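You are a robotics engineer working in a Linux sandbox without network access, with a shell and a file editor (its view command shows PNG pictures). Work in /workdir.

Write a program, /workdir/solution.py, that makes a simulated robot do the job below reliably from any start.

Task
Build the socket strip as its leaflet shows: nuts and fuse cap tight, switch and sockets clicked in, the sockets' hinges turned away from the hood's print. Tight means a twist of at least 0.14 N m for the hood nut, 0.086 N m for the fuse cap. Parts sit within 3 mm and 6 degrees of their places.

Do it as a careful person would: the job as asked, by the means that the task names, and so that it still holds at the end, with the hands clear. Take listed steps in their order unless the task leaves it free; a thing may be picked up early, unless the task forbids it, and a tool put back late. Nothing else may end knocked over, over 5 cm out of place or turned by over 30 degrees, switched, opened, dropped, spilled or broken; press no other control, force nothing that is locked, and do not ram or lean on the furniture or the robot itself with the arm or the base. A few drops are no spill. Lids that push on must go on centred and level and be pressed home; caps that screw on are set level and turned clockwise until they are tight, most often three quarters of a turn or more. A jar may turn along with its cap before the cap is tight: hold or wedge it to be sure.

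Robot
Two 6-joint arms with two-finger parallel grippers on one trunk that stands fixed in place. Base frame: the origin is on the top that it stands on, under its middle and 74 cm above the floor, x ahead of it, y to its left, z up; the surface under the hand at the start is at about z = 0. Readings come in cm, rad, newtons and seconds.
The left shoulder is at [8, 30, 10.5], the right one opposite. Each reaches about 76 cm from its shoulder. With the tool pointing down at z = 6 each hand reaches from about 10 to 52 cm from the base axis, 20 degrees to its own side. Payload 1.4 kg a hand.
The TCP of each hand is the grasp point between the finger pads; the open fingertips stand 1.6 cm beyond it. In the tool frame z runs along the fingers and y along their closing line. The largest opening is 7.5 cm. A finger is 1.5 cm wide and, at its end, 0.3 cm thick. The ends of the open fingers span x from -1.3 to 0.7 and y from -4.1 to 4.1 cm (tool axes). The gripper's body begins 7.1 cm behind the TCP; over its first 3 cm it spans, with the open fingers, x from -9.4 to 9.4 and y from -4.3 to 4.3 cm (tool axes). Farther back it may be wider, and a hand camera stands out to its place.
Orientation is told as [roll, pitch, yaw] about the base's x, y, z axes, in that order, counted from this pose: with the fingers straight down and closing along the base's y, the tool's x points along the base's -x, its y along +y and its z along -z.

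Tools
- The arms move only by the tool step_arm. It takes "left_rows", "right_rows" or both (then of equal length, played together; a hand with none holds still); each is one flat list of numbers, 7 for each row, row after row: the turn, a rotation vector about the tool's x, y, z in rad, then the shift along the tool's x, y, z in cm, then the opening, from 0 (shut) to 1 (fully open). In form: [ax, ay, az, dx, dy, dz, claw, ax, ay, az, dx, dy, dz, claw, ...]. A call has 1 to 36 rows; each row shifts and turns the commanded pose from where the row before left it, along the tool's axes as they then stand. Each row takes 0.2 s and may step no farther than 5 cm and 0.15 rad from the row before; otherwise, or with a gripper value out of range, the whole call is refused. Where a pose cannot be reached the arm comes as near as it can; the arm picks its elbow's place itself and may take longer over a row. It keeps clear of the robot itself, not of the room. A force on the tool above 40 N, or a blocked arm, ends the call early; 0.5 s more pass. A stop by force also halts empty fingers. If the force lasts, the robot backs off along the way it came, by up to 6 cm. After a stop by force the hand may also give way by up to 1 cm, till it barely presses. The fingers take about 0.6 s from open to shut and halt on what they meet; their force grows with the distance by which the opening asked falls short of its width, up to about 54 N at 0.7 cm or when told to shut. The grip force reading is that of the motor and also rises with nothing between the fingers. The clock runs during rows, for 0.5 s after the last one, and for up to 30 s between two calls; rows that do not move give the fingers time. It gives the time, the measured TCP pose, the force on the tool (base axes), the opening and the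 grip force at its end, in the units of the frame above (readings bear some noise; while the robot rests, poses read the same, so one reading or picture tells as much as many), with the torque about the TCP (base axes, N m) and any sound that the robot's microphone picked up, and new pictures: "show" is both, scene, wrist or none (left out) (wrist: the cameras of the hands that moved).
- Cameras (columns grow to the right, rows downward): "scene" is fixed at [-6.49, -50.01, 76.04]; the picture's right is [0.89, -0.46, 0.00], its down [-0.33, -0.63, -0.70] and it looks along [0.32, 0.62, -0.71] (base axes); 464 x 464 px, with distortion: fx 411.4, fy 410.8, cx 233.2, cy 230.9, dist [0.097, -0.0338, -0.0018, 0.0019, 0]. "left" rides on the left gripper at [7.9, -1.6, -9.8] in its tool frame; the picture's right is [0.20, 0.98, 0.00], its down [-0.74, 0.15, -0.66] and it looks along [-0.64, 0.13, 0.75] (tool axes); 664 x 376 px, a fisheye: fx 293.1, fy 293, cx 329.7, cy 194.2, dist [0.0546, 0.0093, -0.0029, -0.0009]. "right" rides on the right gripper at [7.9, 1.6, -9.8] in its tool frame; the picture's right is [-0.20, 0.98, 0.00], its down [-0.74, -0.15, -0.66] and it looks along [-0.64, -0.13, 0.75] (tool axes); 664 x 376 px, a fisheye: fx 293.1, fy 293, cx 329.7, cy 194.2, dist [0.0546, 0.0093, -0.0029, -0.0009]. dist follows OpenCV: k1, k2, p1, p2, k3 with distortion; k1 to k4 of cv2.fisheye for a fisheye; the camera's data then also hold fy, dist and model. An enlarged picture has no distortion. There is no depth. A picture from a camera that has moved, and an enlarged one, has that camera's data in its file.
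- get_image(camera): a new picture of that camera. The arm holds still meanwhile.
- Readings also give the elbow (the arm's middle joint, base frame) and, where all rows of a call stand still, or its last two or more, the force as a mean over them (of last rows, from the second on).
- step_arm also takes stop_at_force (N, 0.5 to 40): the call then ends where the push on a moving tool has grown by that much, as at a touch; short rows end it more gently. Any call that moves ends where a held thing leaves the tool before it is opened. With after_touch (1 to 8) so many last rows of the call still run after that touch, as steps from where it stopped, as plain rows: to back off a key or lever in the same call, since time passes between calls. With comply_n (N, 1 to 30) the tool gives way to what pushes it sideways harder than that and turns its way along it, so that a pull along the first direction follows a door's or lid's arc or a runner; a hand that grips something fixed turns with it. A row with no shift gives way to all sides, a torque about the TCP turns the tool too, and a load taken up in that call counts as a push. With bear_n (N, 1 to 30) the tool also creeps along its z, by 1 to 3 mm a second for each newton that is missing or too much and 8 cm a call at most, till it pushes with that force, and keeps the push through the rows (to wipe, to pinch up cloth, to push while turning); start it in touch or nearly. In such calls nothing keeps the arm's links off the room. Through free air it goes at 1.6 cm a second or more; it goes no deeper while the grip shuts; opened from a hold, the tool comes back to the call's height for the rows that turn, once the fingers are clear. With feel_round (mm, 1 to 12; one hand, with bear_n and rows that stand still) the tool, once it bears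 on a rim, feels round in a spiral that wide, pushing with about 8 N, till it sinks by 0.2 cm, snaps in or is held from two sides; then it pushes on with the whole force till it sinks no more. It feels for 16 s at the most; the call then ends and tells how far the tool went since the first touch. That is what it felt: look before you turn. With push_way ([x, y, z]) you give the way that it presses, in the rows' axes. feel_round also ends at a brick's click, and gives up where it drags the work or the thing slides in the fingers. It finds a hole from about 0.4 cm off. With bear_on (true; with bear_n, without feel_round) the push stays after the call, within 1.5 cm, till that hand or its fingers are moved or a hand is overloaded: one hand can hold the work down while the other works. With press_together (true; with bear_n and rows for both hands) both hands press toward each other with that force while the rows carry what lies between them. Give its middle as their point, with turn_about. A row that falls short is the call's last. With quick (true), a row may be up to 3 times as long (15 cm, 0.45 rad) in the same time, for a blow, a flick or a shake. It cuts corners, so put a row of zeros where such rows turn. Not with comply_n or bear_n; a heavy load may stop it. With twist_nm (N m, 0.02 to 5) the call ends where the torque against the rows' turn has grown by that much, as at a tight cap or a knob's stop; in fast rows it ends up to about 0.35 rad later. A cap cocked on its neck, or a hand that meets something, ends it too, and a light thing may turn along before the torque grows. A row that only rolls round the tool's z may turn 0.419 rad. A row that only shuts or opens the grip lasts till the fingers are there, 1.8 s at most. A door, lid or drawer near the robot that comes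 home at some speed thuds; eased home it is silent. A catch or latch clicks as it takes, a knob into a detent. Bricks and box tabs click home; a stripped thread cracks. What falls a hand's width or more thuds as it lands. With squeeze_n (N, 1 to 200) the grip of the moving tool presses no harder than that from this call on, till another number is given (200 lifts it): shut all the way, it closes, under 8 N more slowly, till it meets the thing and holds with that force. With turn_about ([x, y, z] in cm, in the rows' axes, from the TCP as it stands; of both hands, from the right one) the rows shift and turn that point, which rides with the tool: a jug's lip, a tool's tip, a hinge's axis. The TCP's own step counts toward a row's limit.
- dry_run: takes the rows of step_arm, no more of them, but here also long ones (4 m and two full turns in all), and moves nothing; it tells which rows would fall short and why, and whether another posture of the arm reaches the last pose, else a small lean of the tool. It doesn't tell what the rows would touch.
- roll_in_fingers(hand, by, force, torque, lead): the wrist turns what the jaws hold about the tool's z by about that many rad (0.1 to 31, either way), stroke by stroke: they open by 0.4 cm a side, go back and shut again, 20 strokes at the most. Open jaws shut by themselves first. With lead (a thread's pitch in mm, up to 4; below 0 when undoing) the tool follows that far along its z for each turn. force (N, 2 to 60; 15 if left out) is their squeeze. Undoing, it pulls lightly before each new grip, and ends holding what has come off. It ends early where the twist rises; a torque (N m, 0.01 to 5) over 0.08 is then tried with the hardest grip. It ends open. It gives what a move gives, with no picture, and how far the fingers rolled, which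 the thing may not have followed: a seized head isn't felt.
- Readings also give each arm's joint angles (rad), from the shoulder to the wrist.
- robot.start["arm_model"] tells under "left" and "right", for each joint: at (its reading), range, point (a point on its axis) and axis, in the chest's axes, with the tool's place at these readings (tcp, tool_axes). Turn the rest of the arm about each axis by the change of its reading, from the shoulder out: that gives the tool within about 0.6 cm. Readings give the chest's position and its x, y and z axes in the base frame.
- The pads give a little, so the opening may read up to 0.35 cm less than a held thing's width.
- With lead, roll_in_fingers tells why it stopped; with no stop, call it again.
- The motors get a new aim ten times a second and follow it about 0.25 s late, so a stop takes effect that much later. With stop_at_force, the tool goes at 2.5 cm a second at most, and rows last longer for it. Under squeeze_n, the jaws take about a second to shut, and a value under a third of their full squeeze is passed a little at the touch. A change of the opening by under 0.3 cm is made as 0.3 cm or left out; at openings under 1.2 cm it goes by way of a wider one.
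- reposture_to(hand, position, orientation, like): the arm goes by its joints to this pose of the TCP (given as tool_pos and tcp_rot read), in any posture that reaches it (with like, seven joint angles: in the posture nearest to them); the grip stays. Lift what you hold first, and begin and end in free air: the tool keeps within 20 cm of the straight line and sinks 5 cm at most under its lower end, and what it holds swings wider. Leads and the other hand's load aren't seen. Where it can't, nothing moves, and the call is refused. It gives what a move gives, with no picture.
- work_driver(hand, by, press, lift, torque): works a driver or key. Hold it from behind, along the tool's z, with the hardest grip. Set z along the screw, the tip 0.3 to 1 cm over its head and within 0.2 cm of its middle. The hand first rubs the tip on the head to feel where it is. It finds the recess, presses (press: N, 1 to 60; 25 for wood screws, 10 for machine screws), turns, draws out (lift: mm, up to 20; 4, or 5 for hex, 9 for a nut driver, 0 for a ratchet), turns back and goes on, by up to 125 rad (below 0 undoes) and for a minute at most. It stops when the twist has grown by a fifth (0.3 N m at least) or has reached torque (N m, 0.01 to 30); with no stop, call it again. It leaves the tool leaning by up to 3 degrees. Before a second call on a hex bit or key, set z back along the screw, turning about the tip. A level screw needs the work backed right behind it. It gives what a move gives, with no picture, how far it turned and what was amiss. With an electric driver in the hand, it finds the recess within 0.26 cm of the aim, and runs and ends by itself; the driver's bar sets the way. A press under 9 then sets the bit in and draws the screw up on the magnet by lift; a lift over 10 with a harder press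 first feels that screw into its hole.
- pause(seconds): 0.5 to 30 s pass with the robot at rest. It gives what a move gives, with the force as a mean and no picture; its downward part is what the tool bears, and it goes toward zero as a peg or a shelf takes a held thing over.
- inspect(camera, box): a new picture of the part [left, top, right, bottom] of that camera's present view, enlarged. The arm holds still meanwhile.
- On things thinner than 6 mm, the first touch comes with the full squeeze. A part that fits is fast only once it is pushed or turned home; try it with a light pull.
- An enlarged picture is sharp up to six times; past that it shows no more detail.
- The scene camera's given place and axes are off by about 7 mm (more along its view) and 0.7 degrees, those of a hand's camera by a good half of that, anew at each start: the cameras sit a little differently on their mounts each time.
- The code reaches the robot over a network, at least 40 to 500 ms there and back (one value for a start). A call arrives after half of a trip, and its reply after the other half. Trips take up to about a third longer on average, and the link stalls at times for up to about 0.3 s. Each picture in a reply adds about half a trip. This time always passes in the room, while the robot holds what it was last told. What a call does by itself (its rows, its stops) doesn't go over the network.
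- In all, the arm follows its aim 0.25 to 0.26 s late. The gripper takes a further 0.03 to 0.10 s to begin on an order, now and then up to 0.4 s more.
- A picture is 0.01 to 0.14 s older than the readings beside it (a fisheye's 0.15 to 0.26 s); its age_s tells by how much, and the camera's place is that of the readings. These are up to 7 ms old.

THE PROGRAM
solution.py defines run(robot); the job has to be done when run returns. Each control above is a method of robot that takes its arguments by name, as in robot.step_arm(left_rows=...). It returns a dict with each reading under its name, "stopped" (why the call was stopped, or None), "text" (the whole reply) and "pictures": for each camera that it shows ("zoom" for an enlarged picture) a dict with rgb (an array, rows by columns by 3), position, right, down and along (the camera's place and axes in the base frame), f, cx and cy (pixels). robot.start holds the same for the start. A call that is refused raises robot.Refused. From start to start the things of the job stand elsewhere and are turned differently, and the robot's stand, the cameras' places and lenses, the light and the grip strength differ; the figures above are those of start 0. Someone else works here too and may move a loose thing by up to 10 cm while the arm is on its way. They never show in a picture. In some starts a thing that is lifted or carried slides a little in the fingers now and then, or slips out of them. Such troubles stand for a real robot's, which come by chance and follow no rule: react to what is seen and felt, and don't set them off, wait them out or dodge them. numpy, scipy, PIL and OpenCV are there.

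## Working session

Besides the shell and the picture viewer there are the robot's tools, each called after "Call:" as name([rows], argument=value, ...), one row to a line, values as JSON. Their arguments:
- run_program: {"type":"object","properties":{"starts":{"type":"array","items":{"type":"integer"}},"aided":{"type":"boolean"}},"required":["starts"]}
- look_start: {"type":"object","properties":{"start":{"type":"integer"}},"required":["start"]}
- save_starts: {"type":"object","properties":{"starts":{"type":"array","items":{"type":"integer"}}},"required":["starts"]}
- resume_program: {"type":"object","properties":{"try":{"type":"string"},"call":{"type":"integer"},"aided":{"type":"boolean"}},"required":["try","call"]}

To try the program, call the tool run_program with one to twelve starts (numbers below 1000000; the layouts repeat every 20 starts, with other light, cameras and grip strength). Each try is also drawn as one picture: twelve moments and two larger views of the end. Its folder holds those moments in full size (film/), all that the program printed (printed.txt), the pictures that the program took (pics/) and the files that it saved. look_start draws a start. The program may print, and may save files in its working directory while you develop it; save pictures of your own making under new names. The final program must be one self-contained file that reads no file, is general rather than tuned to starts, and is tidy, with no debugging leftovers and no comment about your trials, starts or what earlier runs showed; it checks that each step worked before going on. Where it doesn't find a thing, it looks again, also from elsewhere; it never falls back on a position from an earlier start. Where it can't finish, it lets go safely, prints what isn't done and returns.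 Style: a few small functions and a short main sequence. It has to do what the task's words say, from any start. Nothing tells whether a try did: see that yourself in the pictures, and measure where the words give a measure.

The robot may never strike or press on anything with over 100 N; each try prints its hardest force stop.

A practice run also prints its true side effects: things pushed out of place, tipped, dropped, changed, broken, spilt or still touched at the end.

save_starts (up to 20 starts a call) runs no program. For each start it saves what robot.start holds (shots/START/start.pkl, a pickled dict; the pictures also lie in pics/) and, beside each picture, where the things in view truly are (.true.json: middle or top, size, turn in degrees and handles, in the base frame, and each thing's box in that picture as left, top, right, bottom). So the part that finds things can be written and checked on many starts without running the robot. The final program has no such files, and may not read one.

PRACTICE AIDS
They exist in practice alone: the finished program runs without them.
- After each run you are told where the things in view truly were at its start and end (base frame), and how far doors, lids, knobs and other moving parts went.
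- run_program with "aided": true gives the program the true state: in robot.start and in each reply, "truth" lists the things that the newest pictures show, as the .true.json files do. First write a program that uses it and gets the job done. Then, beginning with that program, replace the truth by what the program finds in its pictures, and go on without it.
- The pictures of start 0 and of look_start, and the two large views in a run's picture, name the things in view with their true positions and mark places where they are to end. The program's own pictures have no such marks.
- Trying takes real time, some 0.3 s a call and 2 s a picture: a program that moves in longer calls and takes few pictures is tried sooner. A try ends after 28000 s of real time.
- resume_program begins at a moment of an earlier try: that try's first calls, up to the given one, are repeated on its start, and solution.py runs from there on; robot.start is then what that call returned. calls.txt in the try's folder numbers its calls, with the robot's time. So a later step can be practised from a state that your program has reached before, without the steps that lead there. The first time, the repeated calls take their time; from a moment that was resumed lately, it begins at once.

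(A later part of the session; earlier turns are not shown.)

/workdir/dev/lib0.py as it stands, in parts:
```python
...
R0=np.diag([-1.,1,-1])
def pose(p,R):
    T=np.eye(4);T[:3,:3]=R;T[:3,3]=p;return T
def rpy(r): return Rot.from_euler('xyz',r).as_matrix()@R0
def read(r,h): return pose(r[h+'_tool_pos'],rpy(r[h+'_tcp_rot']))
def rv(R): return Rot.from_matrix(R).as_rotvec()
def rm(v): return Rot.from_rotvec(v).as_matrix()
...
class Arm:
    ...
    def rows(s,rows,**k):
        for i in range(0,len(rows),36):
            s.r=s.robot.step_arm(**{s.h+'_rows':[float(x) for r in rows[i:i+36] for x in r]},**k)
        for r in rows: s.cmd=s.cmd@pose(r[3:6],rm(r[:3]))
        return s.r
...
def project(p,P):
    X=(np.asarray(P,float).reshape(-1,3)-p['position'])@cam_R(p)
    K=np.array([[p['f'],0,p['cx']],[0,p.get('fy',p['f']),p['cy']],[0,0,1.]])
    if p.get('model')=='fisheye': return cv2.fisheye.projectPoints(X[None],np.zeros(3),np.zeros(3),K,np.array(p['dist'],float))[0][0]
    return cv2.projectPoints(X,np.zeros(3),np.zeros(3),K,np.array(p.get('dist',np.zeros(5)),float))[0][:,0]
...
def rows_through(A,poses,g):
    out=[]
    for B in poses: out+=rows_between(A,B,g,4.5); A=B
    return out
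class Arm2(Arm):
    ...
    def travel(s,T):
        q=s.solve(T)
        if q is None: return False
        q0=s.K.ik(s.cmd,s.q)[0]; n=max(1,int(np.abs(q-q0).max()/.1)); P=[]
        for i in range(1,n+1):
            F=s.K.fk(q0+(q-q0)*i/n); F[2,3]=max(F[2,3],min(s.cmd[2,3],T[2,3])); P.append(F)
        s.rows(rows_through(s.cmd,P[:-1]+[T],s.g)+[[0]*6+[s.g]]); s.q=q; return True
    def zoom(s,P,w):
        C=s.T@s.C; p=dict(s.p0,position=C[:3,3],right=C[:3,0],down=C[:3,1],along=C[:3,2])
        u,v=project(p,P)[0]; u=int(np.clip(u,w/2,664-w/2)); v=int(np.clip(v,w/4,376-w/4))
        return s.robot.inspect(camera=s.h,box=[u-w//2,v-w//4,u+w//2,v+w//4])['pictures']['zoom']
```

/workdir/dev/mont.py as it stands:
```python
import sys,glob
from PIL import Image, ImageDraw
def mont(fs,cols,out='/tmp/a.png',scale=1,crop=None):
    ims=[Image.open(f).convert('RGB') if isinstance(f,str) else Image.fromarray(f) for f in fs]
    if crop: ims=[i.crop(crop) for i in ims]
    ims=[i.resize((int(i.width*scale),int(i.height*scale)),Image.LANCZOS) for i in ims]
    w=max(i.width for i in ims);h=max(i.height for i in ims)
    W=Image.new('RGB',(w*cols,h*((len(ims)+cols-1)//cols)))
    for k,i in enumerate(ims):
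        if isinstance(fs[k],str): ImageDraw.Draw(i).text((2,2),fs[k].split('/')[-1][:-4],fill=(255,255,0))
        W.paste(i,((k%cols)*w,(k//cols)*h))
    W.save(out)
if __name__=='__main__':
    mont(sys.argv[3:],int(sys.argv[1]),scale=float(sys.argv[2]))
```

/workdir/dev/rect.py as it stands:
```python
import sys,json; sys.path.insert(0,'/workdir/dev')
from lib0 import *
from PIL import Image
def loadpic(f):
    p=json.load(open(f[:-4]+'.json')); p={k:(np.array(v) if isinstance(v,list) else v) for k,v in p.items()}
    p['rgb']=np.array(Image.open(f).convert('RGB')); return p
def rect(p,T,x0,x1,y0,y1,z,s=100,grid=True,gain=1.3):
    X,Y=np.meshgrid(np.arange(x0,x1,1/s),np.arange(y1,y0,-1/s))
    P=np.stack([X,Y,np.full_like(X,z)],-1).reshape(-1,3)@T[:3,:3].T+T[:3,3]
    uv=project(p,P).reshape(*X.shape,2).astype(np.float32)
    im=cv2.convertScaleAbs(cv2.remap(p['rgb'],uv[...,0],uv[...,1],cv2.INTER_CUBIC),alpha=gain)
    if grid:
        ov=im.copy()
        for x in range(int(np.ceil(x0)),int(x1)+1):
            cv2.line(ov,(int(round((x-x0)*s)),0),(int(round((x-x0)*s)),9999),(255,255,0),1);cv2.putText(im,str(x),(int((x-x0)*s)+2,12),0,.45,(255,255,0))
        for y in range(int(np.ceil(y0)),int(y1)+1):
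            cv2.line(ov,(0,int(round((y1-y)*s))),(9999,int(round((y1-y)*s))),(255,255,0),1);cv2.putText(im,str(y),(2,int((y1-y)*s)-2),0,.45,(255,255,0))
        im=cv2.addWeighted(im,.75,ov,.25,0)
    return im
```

View /tmp/a.png

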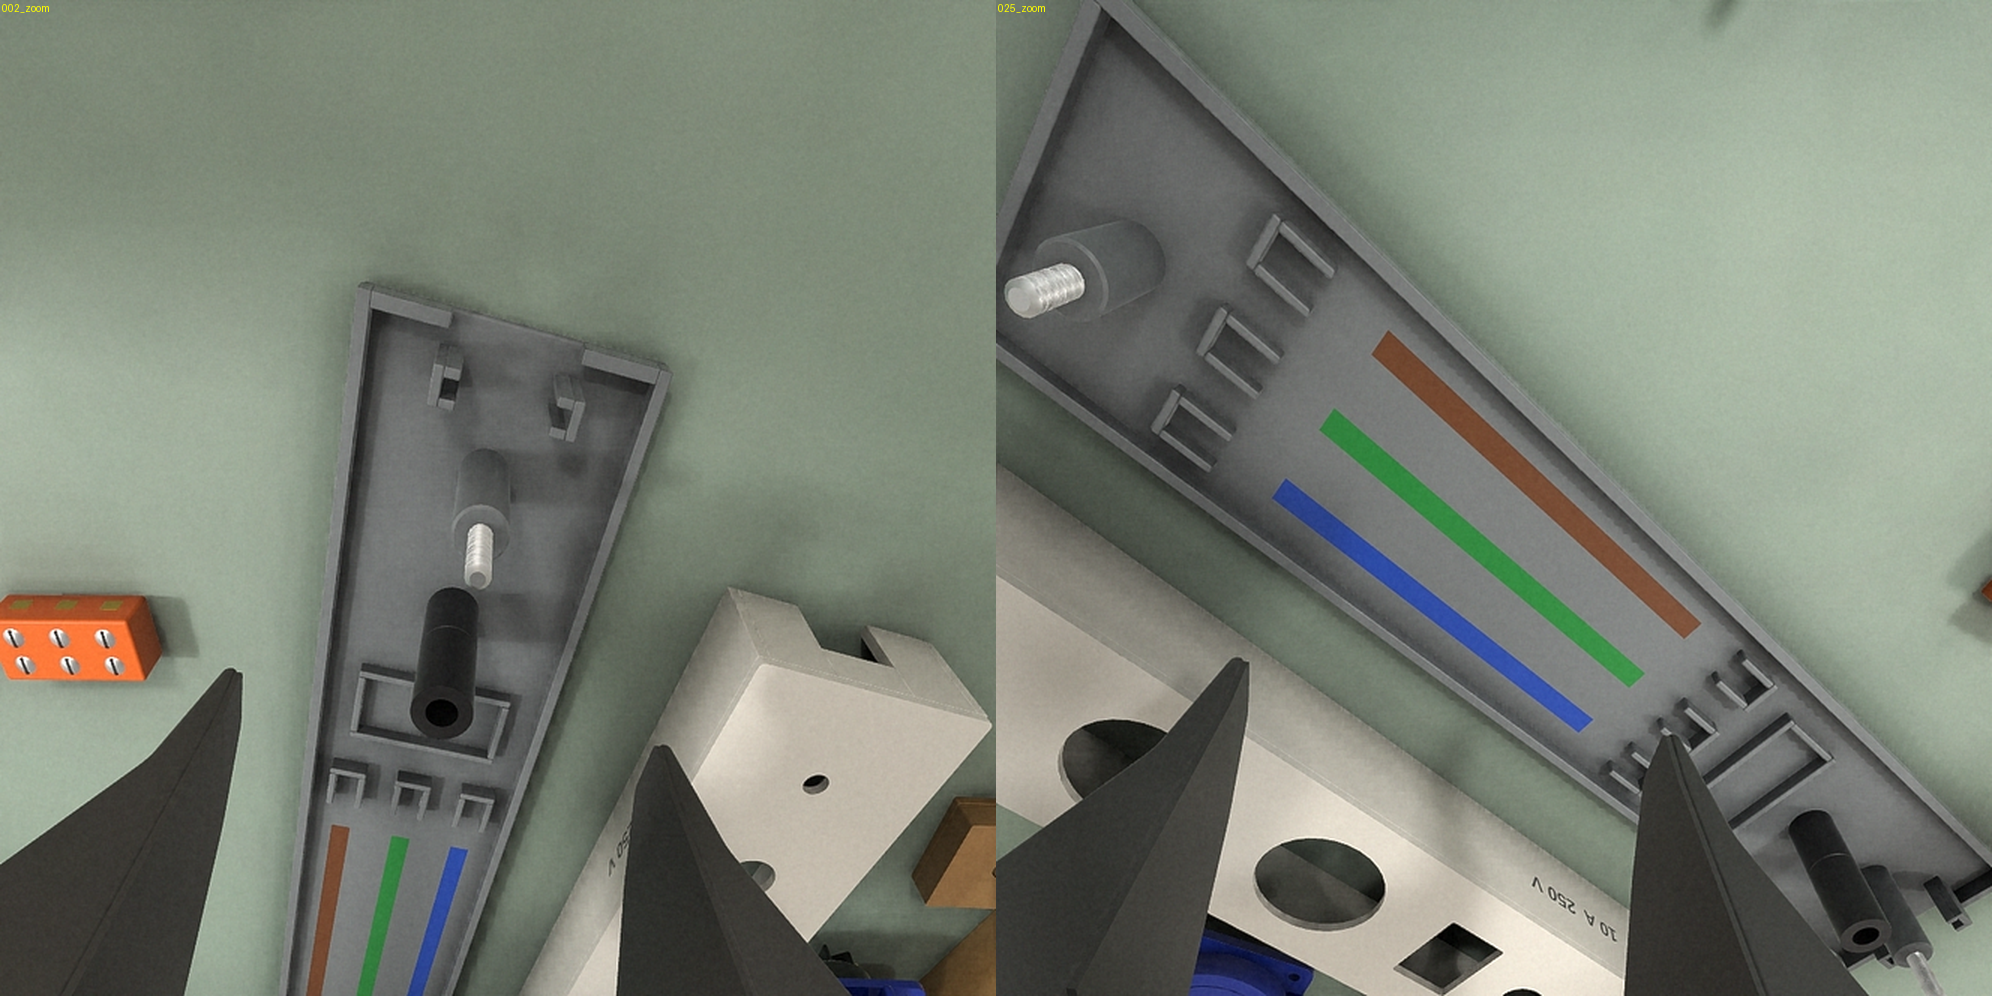

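```bash
cd /workdir; python3 - <<'E'
import sys; sys.path.insert(0,'/workdir/dev')
from rect import *
from scipy.optimize import least_squares
np.set_printoptions(precision=2,suppress=True,linewidth=200)
D=pickle.load(open('/workdir/runs/007_start1/log.pkl','rb'))
pa=loadpic('runs/003_start1/pics/009_zoom.png');pb=loadpic('runs/003_start1/pics/010_zoom.png')
p1=D['log'][0]['p'];p2=D['log'][9]['p']
# name: observations (cam, u, v)
A=lambda u,v:(0,pa,(u+.5)/2-.5,(v+.5)/2-.5); B=lambda u,v:(0,pb,(u-928+.5)/2-.5,(v+.5)/2-.5)
C=lambda u,v:(1,p1,(u+.5)/1.5-.5,(v+.5)/1.5-.5); E=lambda u,v:(2,p2,(u-996+.5)/1.5-.5,(v+.5)/1.5-.5)
obs={'rim--':[A(169,318),C(358,285)],'rim-+':[A(420,190),C(672,371)],'br0':[A(603,780),C(332,825),E(1701,624)],'br1':[A(626,768),C(349,828),E(1684,638)],
'gr0':[A(682,737),C(391,837),E(1644,675)],'bl1':[A(783,682),C(468,849),E(1579,732)],'Br0':[B(1140,443),E(1388,331)],'Bl1':[B(1322,335),E(1272,495)],
'tube':[A(469,329),C(441,712),E(1865,936)],'stud0':[A(374,196),C(478,579)],'stud1':[B(1405,409),E(1022,298)],'post0':[A(375,259),C(480,530)],'post1':[B(1393,467),E(1072,275)],
'fr--':[A(439,569),C(358,677)],'fr-+':[A(608,480),C(518,704)],'fr+-':[A(497,630),C(349,736),E(1790,716)],'fr++':[A(663,543),C(503,760)],
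'slot-o':[A(516,683),C(328,776),E(1777,686)],'slot-i':[A(555,725),C(326,800),E(1741,655)],'Slot-o':[B(1212,533),E(1275,215)],'Slot-i':[B(1172,489),E(1334,266)],
'guide--':[A(254,269),C(434,374)],'guide+-':[A(274,291),C(428,405)],'guide-+':[A(372,208),C(586,403)],'gap-':[A(250,287),C(451,314)],'rim+-':[B(1308,709),E(1098,0)]}
T=pose([33.9,15.4,0],rm([0,0,np.radians(-88)]))
names=list(obs)
def res(x):
    r=[]
    for i,n in enumerate(names):
        P=x[18+3*i:21+3*i]
        for k,p,u,v in obs[n]:
            d=x[6*k:6*k+6]; W=T[:3,:3]@(rm(d[:3])@P+d[3:])+T[:3,3]
            r+=list(project(p,W)[0]-[u,v])
    X=dict(zip(names,x[18:].reshape(-1,3)))
    r+=list(100*np.r_[X['rim--'][:2]-[-16.15,-3.35],X['rim-+'][:2]-[-16.15,3.35],X['rim+-'][:2]-[16.15,-3.35],X['stud0'][2]-5.8,X['stud1'][2]-5.8,X['br0'][2]-X['bl1'][2],X['Br0'][2]-X['br0'][2]])
    return np.r_[r,x[:18]*.1]
x=least_squares(res,np.zeros(18+3*len(names)),loss='soft_l1').x
print(x[:18].reshape(3,6),np.abs(res(x)).max())
for n,P in zip(names,x[18:].reshape(-1,3)): print(n,P)
E
python3 dev/mont.py 3 1 runs/007_start1/pics/0{60,62,65,68,94,96}_zoom.png
```

```text
[[-0.02 -0.01  0.    0.29 -0.23  0.66]
 [ 0.    0.01 -0.04  0.67 -0.51 -1.03]
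 [-0.01  0.02 -0.02  0.06  0.96 -1.06]] 3.1400269083885917
rim-- [-16.15  -3.35   0.8 ]
rim-+ [-16.15   3.35   0.91]
br0 [-1.02 -2.34  0.27]
br1 [-1.01 -1.77  0.25]
gr0 [-0.99 -0.34  0.31]
bl1 [-1.01  2.27  0.27]
Br0 [ 9.43 -2.45  0.27]
Bl1 [9.54 2.06 0.53]
tube [-9.37 -0.1   5.01]
stud0 [-12.94  -0.08   5.8 ]
stud1 [14.07 -0.32  5.8 ]
post0 [-13.01  -0.06   3.69]
post1 [14.11 -0.35  3.81]
fr-- [-7.14 -2.23  0.74]
fr-+ [-7.23  2.28  0.61]
fr+- [-5.05 -2.2   0.69]
fr++ [-5.18  2.3   0.58]
slot-o [-3.66 -2.66  0.96]
slot-i [-2.41 -2.57  0.67]
Slot-o [12.22 -2.81  1.07]
Slot-i [10.92 -2.82  0.93]
guide-- [-15.26  -1.56   2.18]
guide+- [-14.64  -1.55   2.03]
guide-+ [-15.41   1.54   2.11]
gap- [-16.07  -1.41   0.7 ]
rim+- [16.15 -3.35  0.56]
```

View /tmp/a.png

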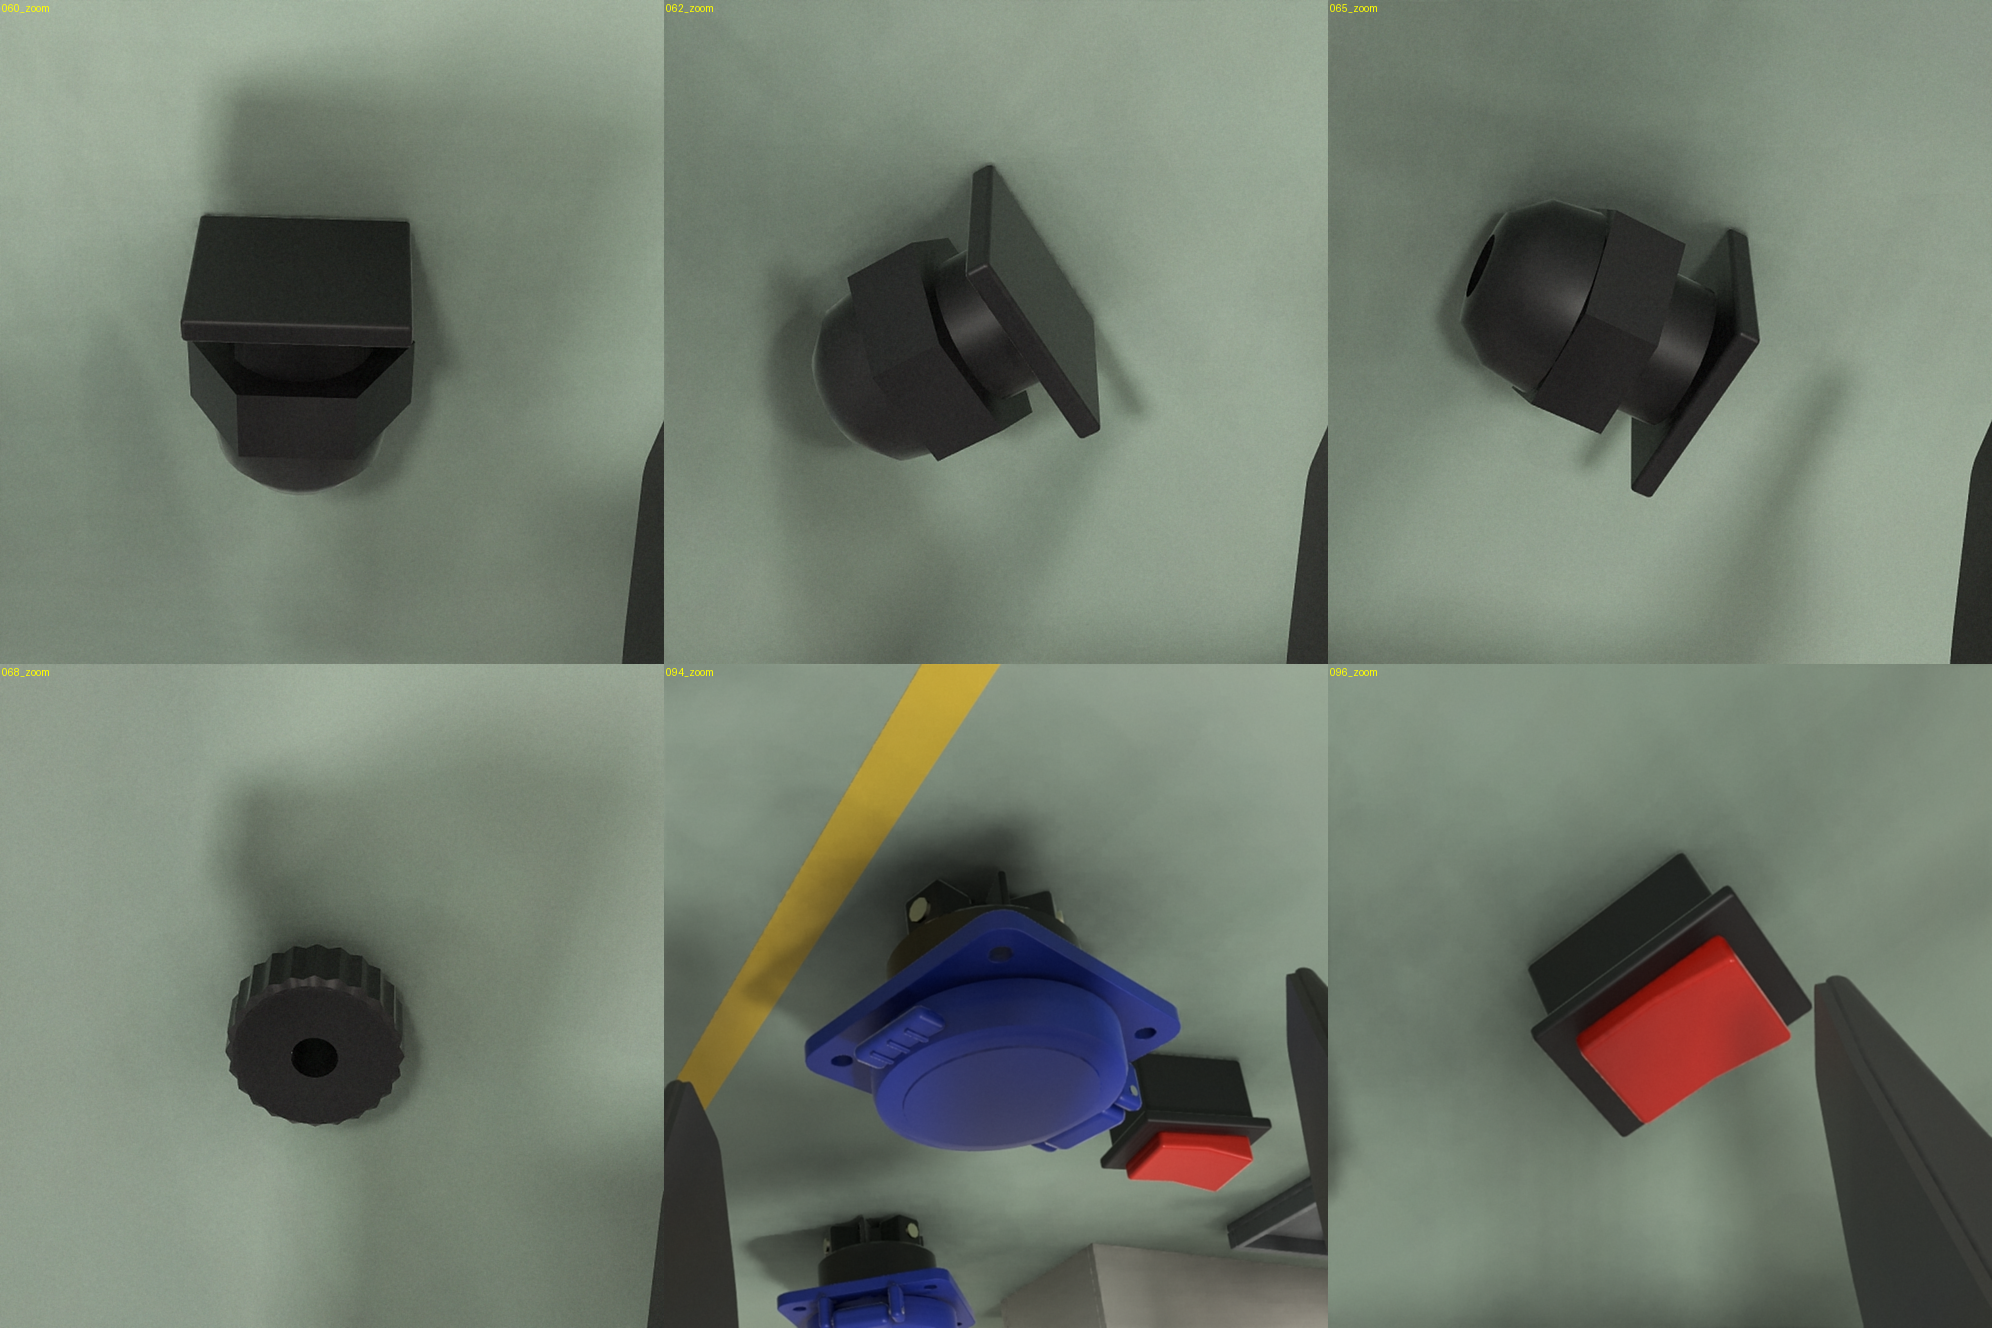

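```bash
cd /workdir; python3 - <<'E'
import re
s=open('dev/lib0.py').read()
s=s.replace("""        s.rows(rows_through(s.cmd,P[:-1]+[T],s.g)+[[0]*6+[s.g]]); s.q=q; return True""",
"""        rows=rows_through(s.cmd,P[:-1]+[T],s.g)
        k=max(1,len(P)//8); chk=[]; A=s.cmd
        for B in P[k-1:-1:k]+[T]:
            D=np.linalg.inv(A)@B; chk+=list(rv(D[:3,:3]))+list(D[:3,3])+[s.g]; A=B
        d=s.robot.dry_run(**{s.h+'_rows':[float(x) for x in chk]})
        if 'short' in d['text'] and 'would fall short' in d['text']: print('dry:',d['text']); return False
        s.rows(rows+[[0]*6+[s.g]]); s.q=q
        if 'out of reach' in s.r['text']: print('OUT',s.r['text'][:200]); s.cmd=s.T
        return True""")
open('dev/lib0.py','w').write(s)
E
cat > solution.py <<'E'
import sys; sys.path.insert(0,'/workdir/dev')
from lib0 import *
def run(robot):
    a=Arm2(robot,'left'); b=Arm2(robot,'right'); log=[]
    tr={}
    for t in robot.start['truth']: tr.setdefault(t['name'],[]).append(t)
    sc=robot.start['pictures']['scene']
    def view(a,name,P,yaw,z,w,back=3,tilt=0):
        yaw=np.radians(yaw); R=rpy([0,-np.radians(tilt),yaw])
        T=pose([P[0]+back*np.cos(yaw),P[1]+back*np.sin(yaw),z],R)
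        if not a.travel(T): print('no',name,P,yaw); return
        p=a.zoom(P,w); log.append(dict(name=name,h=a.h,r=a.r,p=p,cmd=a.cmd.copy()))
    print(robot.dry_run(left_rows=[0,0,0,1,0,0,1])['text'])
    for yaw in (-90,0,70): view(a,'bar',tr['brown bus bar'][0]['centre'],yaw,7,280,back=-1)
    for yaw in (-50,0,50): view(a,'fuse',tr['cartridge fuse'][0]['centre'],yaw,9,111,back=-6,tilt=10)
    a.travel(pose([36,28,12],R0))
    view(a,'leaf',[65,3,12],-35,17,111,back=-24,tilt=40)
    view(a,'leaf',[60,15,7],-15,15,150,back=-20,tilt=30)
    for yaw,tilt in ((-100,0),(-30,0),(-30,50),(-120+15,0)):
        if a.travel(pose([26,16,14],rpy([0,-np.radians(tilt),np.radians(yaw)]))):
            u,v=project(sc,(a.T@[0,0,-2.5,1])[:3])[0]
            p=robot.inspect(camera='scene',box=[int(u)-39,int(v)-39,int(u)+39,int(v)+39])['pictures']['zoom']
            log.append(dict(name='finger',h='left',r=a.r,p=p,cmd=a.cmd.copy()))
    a.travel(pose([26,16,12],rpy([0,0,-.6])))
    for g in (1,.6,.3,0):
        a.g=g;a.rows([[0]*6+[g]]*2); log.append(dict(name='own',h='left',r=a.r,p=robot.inspect(camera='left',box=[200,110,464,242])['pictures']['zoom'],cmd=a.cmd.copy()))
    a.g=1;a.travel(pose([26,40,12],R0))
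    for yaw in (-20,40,100): view(b,'switch',tr['rocker switch'][0]['centre'],yaw,7,130,back=-2)
    view(b,'switch',tr['rocker switch'][0]['centre'],20,7,111,back=-8,tilt=30)
    for yaw in (0,50): view(b,'cap',tr['fuse cap'][0]['centre'],yaw,8,111,back=-6,tilt=15)
    for yaw in (0,40,80): view(b,'socket',tr['snap-in socket'][0]['centre'],yaw,6,111,back=-12,tilt=35)
    pickle.dump(dict(log=log,start=dict(robot.start)),open('log.pkl','wb'))
E
```

```text
(no output)
```

Call:
run_program(starts=[1], aided=true)

```text
start 1: the program ran to its end; ended at 101 s after 78 calls; force stops 0; side effects: none; picture: runs/008_start1/film.png
truly, at the start (base frame, cm): strip base middle [33.9, 15.4, 2.9], turned -88.0 degrees; brown bus bar middle [21.5, 36.0, 0.7], turned 18.0 degrees; green bus bar middle [49.4, 41.6, 0.7], turned 160.0 degrees; blue bus bar middle [29.7, 41.6, 0.7], turned -176.0 degrees; terminal block middle [24.0, 21.5, 0.8], turned 105.0 degrees; strip gland middle [21.6, 5.7, 1.2], turned 4.0 degrees; strip hood middle [43.3, 11.5, 1.9], turned -90.0 degrees; cartridge fuse middle [52.4, 21.5, 2.0], turned -77.0 degrees; hood nut middle [10.4, 2.7, 0.6], turned -179.0 degrees; hood nut middle [15.5, 17.1, 0.6], turned 116.0 degrees; snap-in socket middle [41.2, -11.9, 1.8], turned 130.0 degrees; snap-in socket middle [27.1, -16.4, 1.8], turned -16.0 degrees; snap-in socket middle [50.6, 14.0, 1.8], turned 14.0 degrees; rocker switch middle [30.5, -9.0, 1.4], turned 12.0 degrees; fuse cap middle [51.7, -5.8, 0.8], turned -51.0 degrees; rail nut middle [40.3, -30.5, 0.9], turned -90.0 degrees
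truly, at the end (base frame, cm): strip base middle [33.9, 15.4, 2.9], turned -88.0 degrees; brown bus bar middle [21.5, 36.0, 0.7], turned 18.0 degrees; green bus bar middle [49.4, 41.6, 0.7], turned 160.0 degrees; blue bus bar middle [29.7, 41.6, 0.7], turned -176.0 degrees; terminal block middle [24.0, 21.5, 0.8], turned 105.0 degrees; strip gland middle [21.6, 5.7, 1.2], turned 4.0 degrees; strip hood middle [43.3, 11.5, 1.9], turned -90.0 degrees; cartridge fuse middle [52.4, 21.5, 2.0], turned -77.0 degrees; hood nut middle [10.4, 2.7, 0.6], turned -179.0 degrees; hood nut middle [15.5, 17.1, 0.6], turned 116.0 degrees; snap-in socket middle [41.2, -11.9, 1.8], turned 130.0 degrees; snap-in socket middle [33.5, -17.7, 1.8], turned -26.0 degrees; snap-in socket middle [50.6, 14.0, 1.8], turned 14.0 degrees; rocker switch middle [30.5, -9.0, 1.4], turned 12.0 degrees; fuse cap middle [51.7, -5.8, 0.8], turned -51.0 degrees; rail nut middle [40.3, -24.5, 0.9], turned -90.0 degrees
truly, parts that move: socket lid turns from 0 (shut) to 115 (open) degrees: -0 at the start, -0 to -0 on the way, -0 at the end
every row is in reach
```

```bash
cd /workdir; python3 dev/mont.py 5 0.58 $(ls runs/008_start1/pics/*zoom.png)
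```

```text
(no output)
```

View /tmp/a.png

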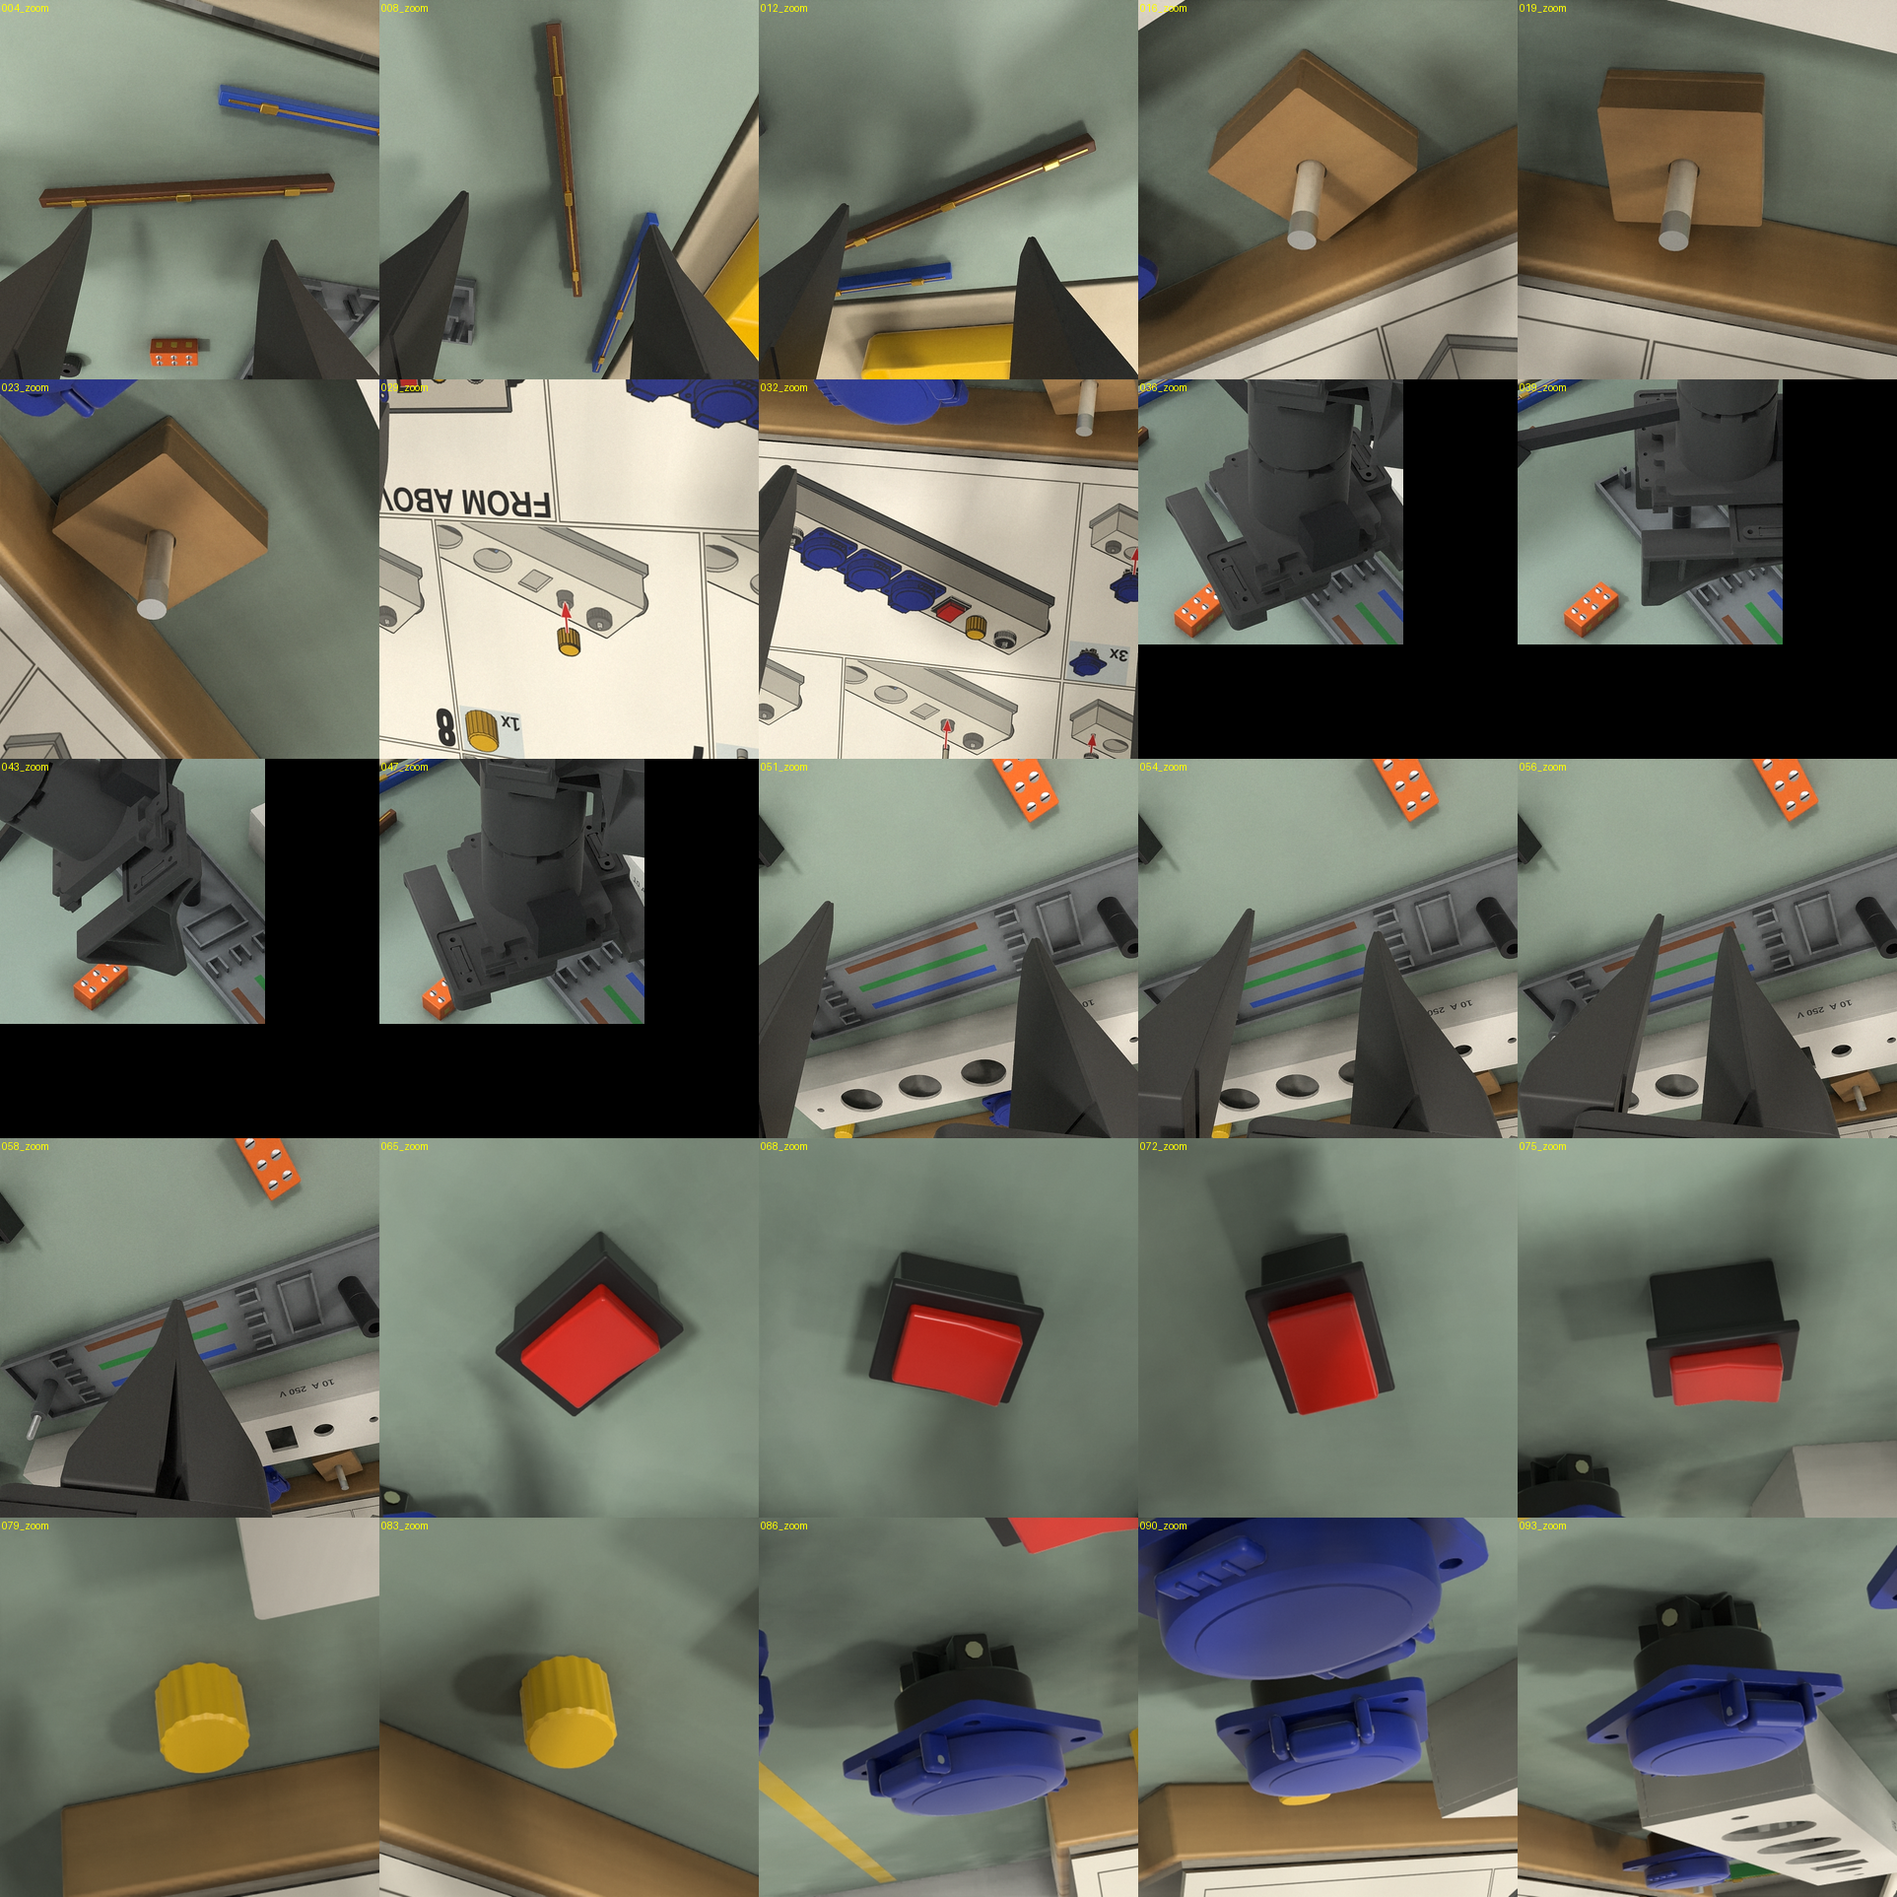

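```bash
cd /workdir; python3 - <<'E'
import sys; sys.path.insert(0,'/workdir/dev')
from mont import mont
from PIL import Image
import numpy as np,cv2
def L(f,box=None,g=1,rot=0):
    im=Image.open(f).convert('RGB')
    if box: im=im.crop(box)
    im=np.array(im.resize((640,640),Image.LANCZOS).rotate(rot))
    return cv2.convertScaleAbs(im,alpha=g)
R='runs/008_start1/pics/'
mont([L(R+'051_zoom.png',None,2.2),L(R+'056_zoom.png',None,2.2),L(R+'043_zoom.png',(80,150,380,450),2.2),L('runs/005_start2/pics/008_zoom.png',None,2.2),L(R+'032_zoom.png',(240,310,440,510),1,180),L('runs/003_start1/pics/008_zoom.png',(200,50,400,250))],3)
E
```

```text
(no output)
```

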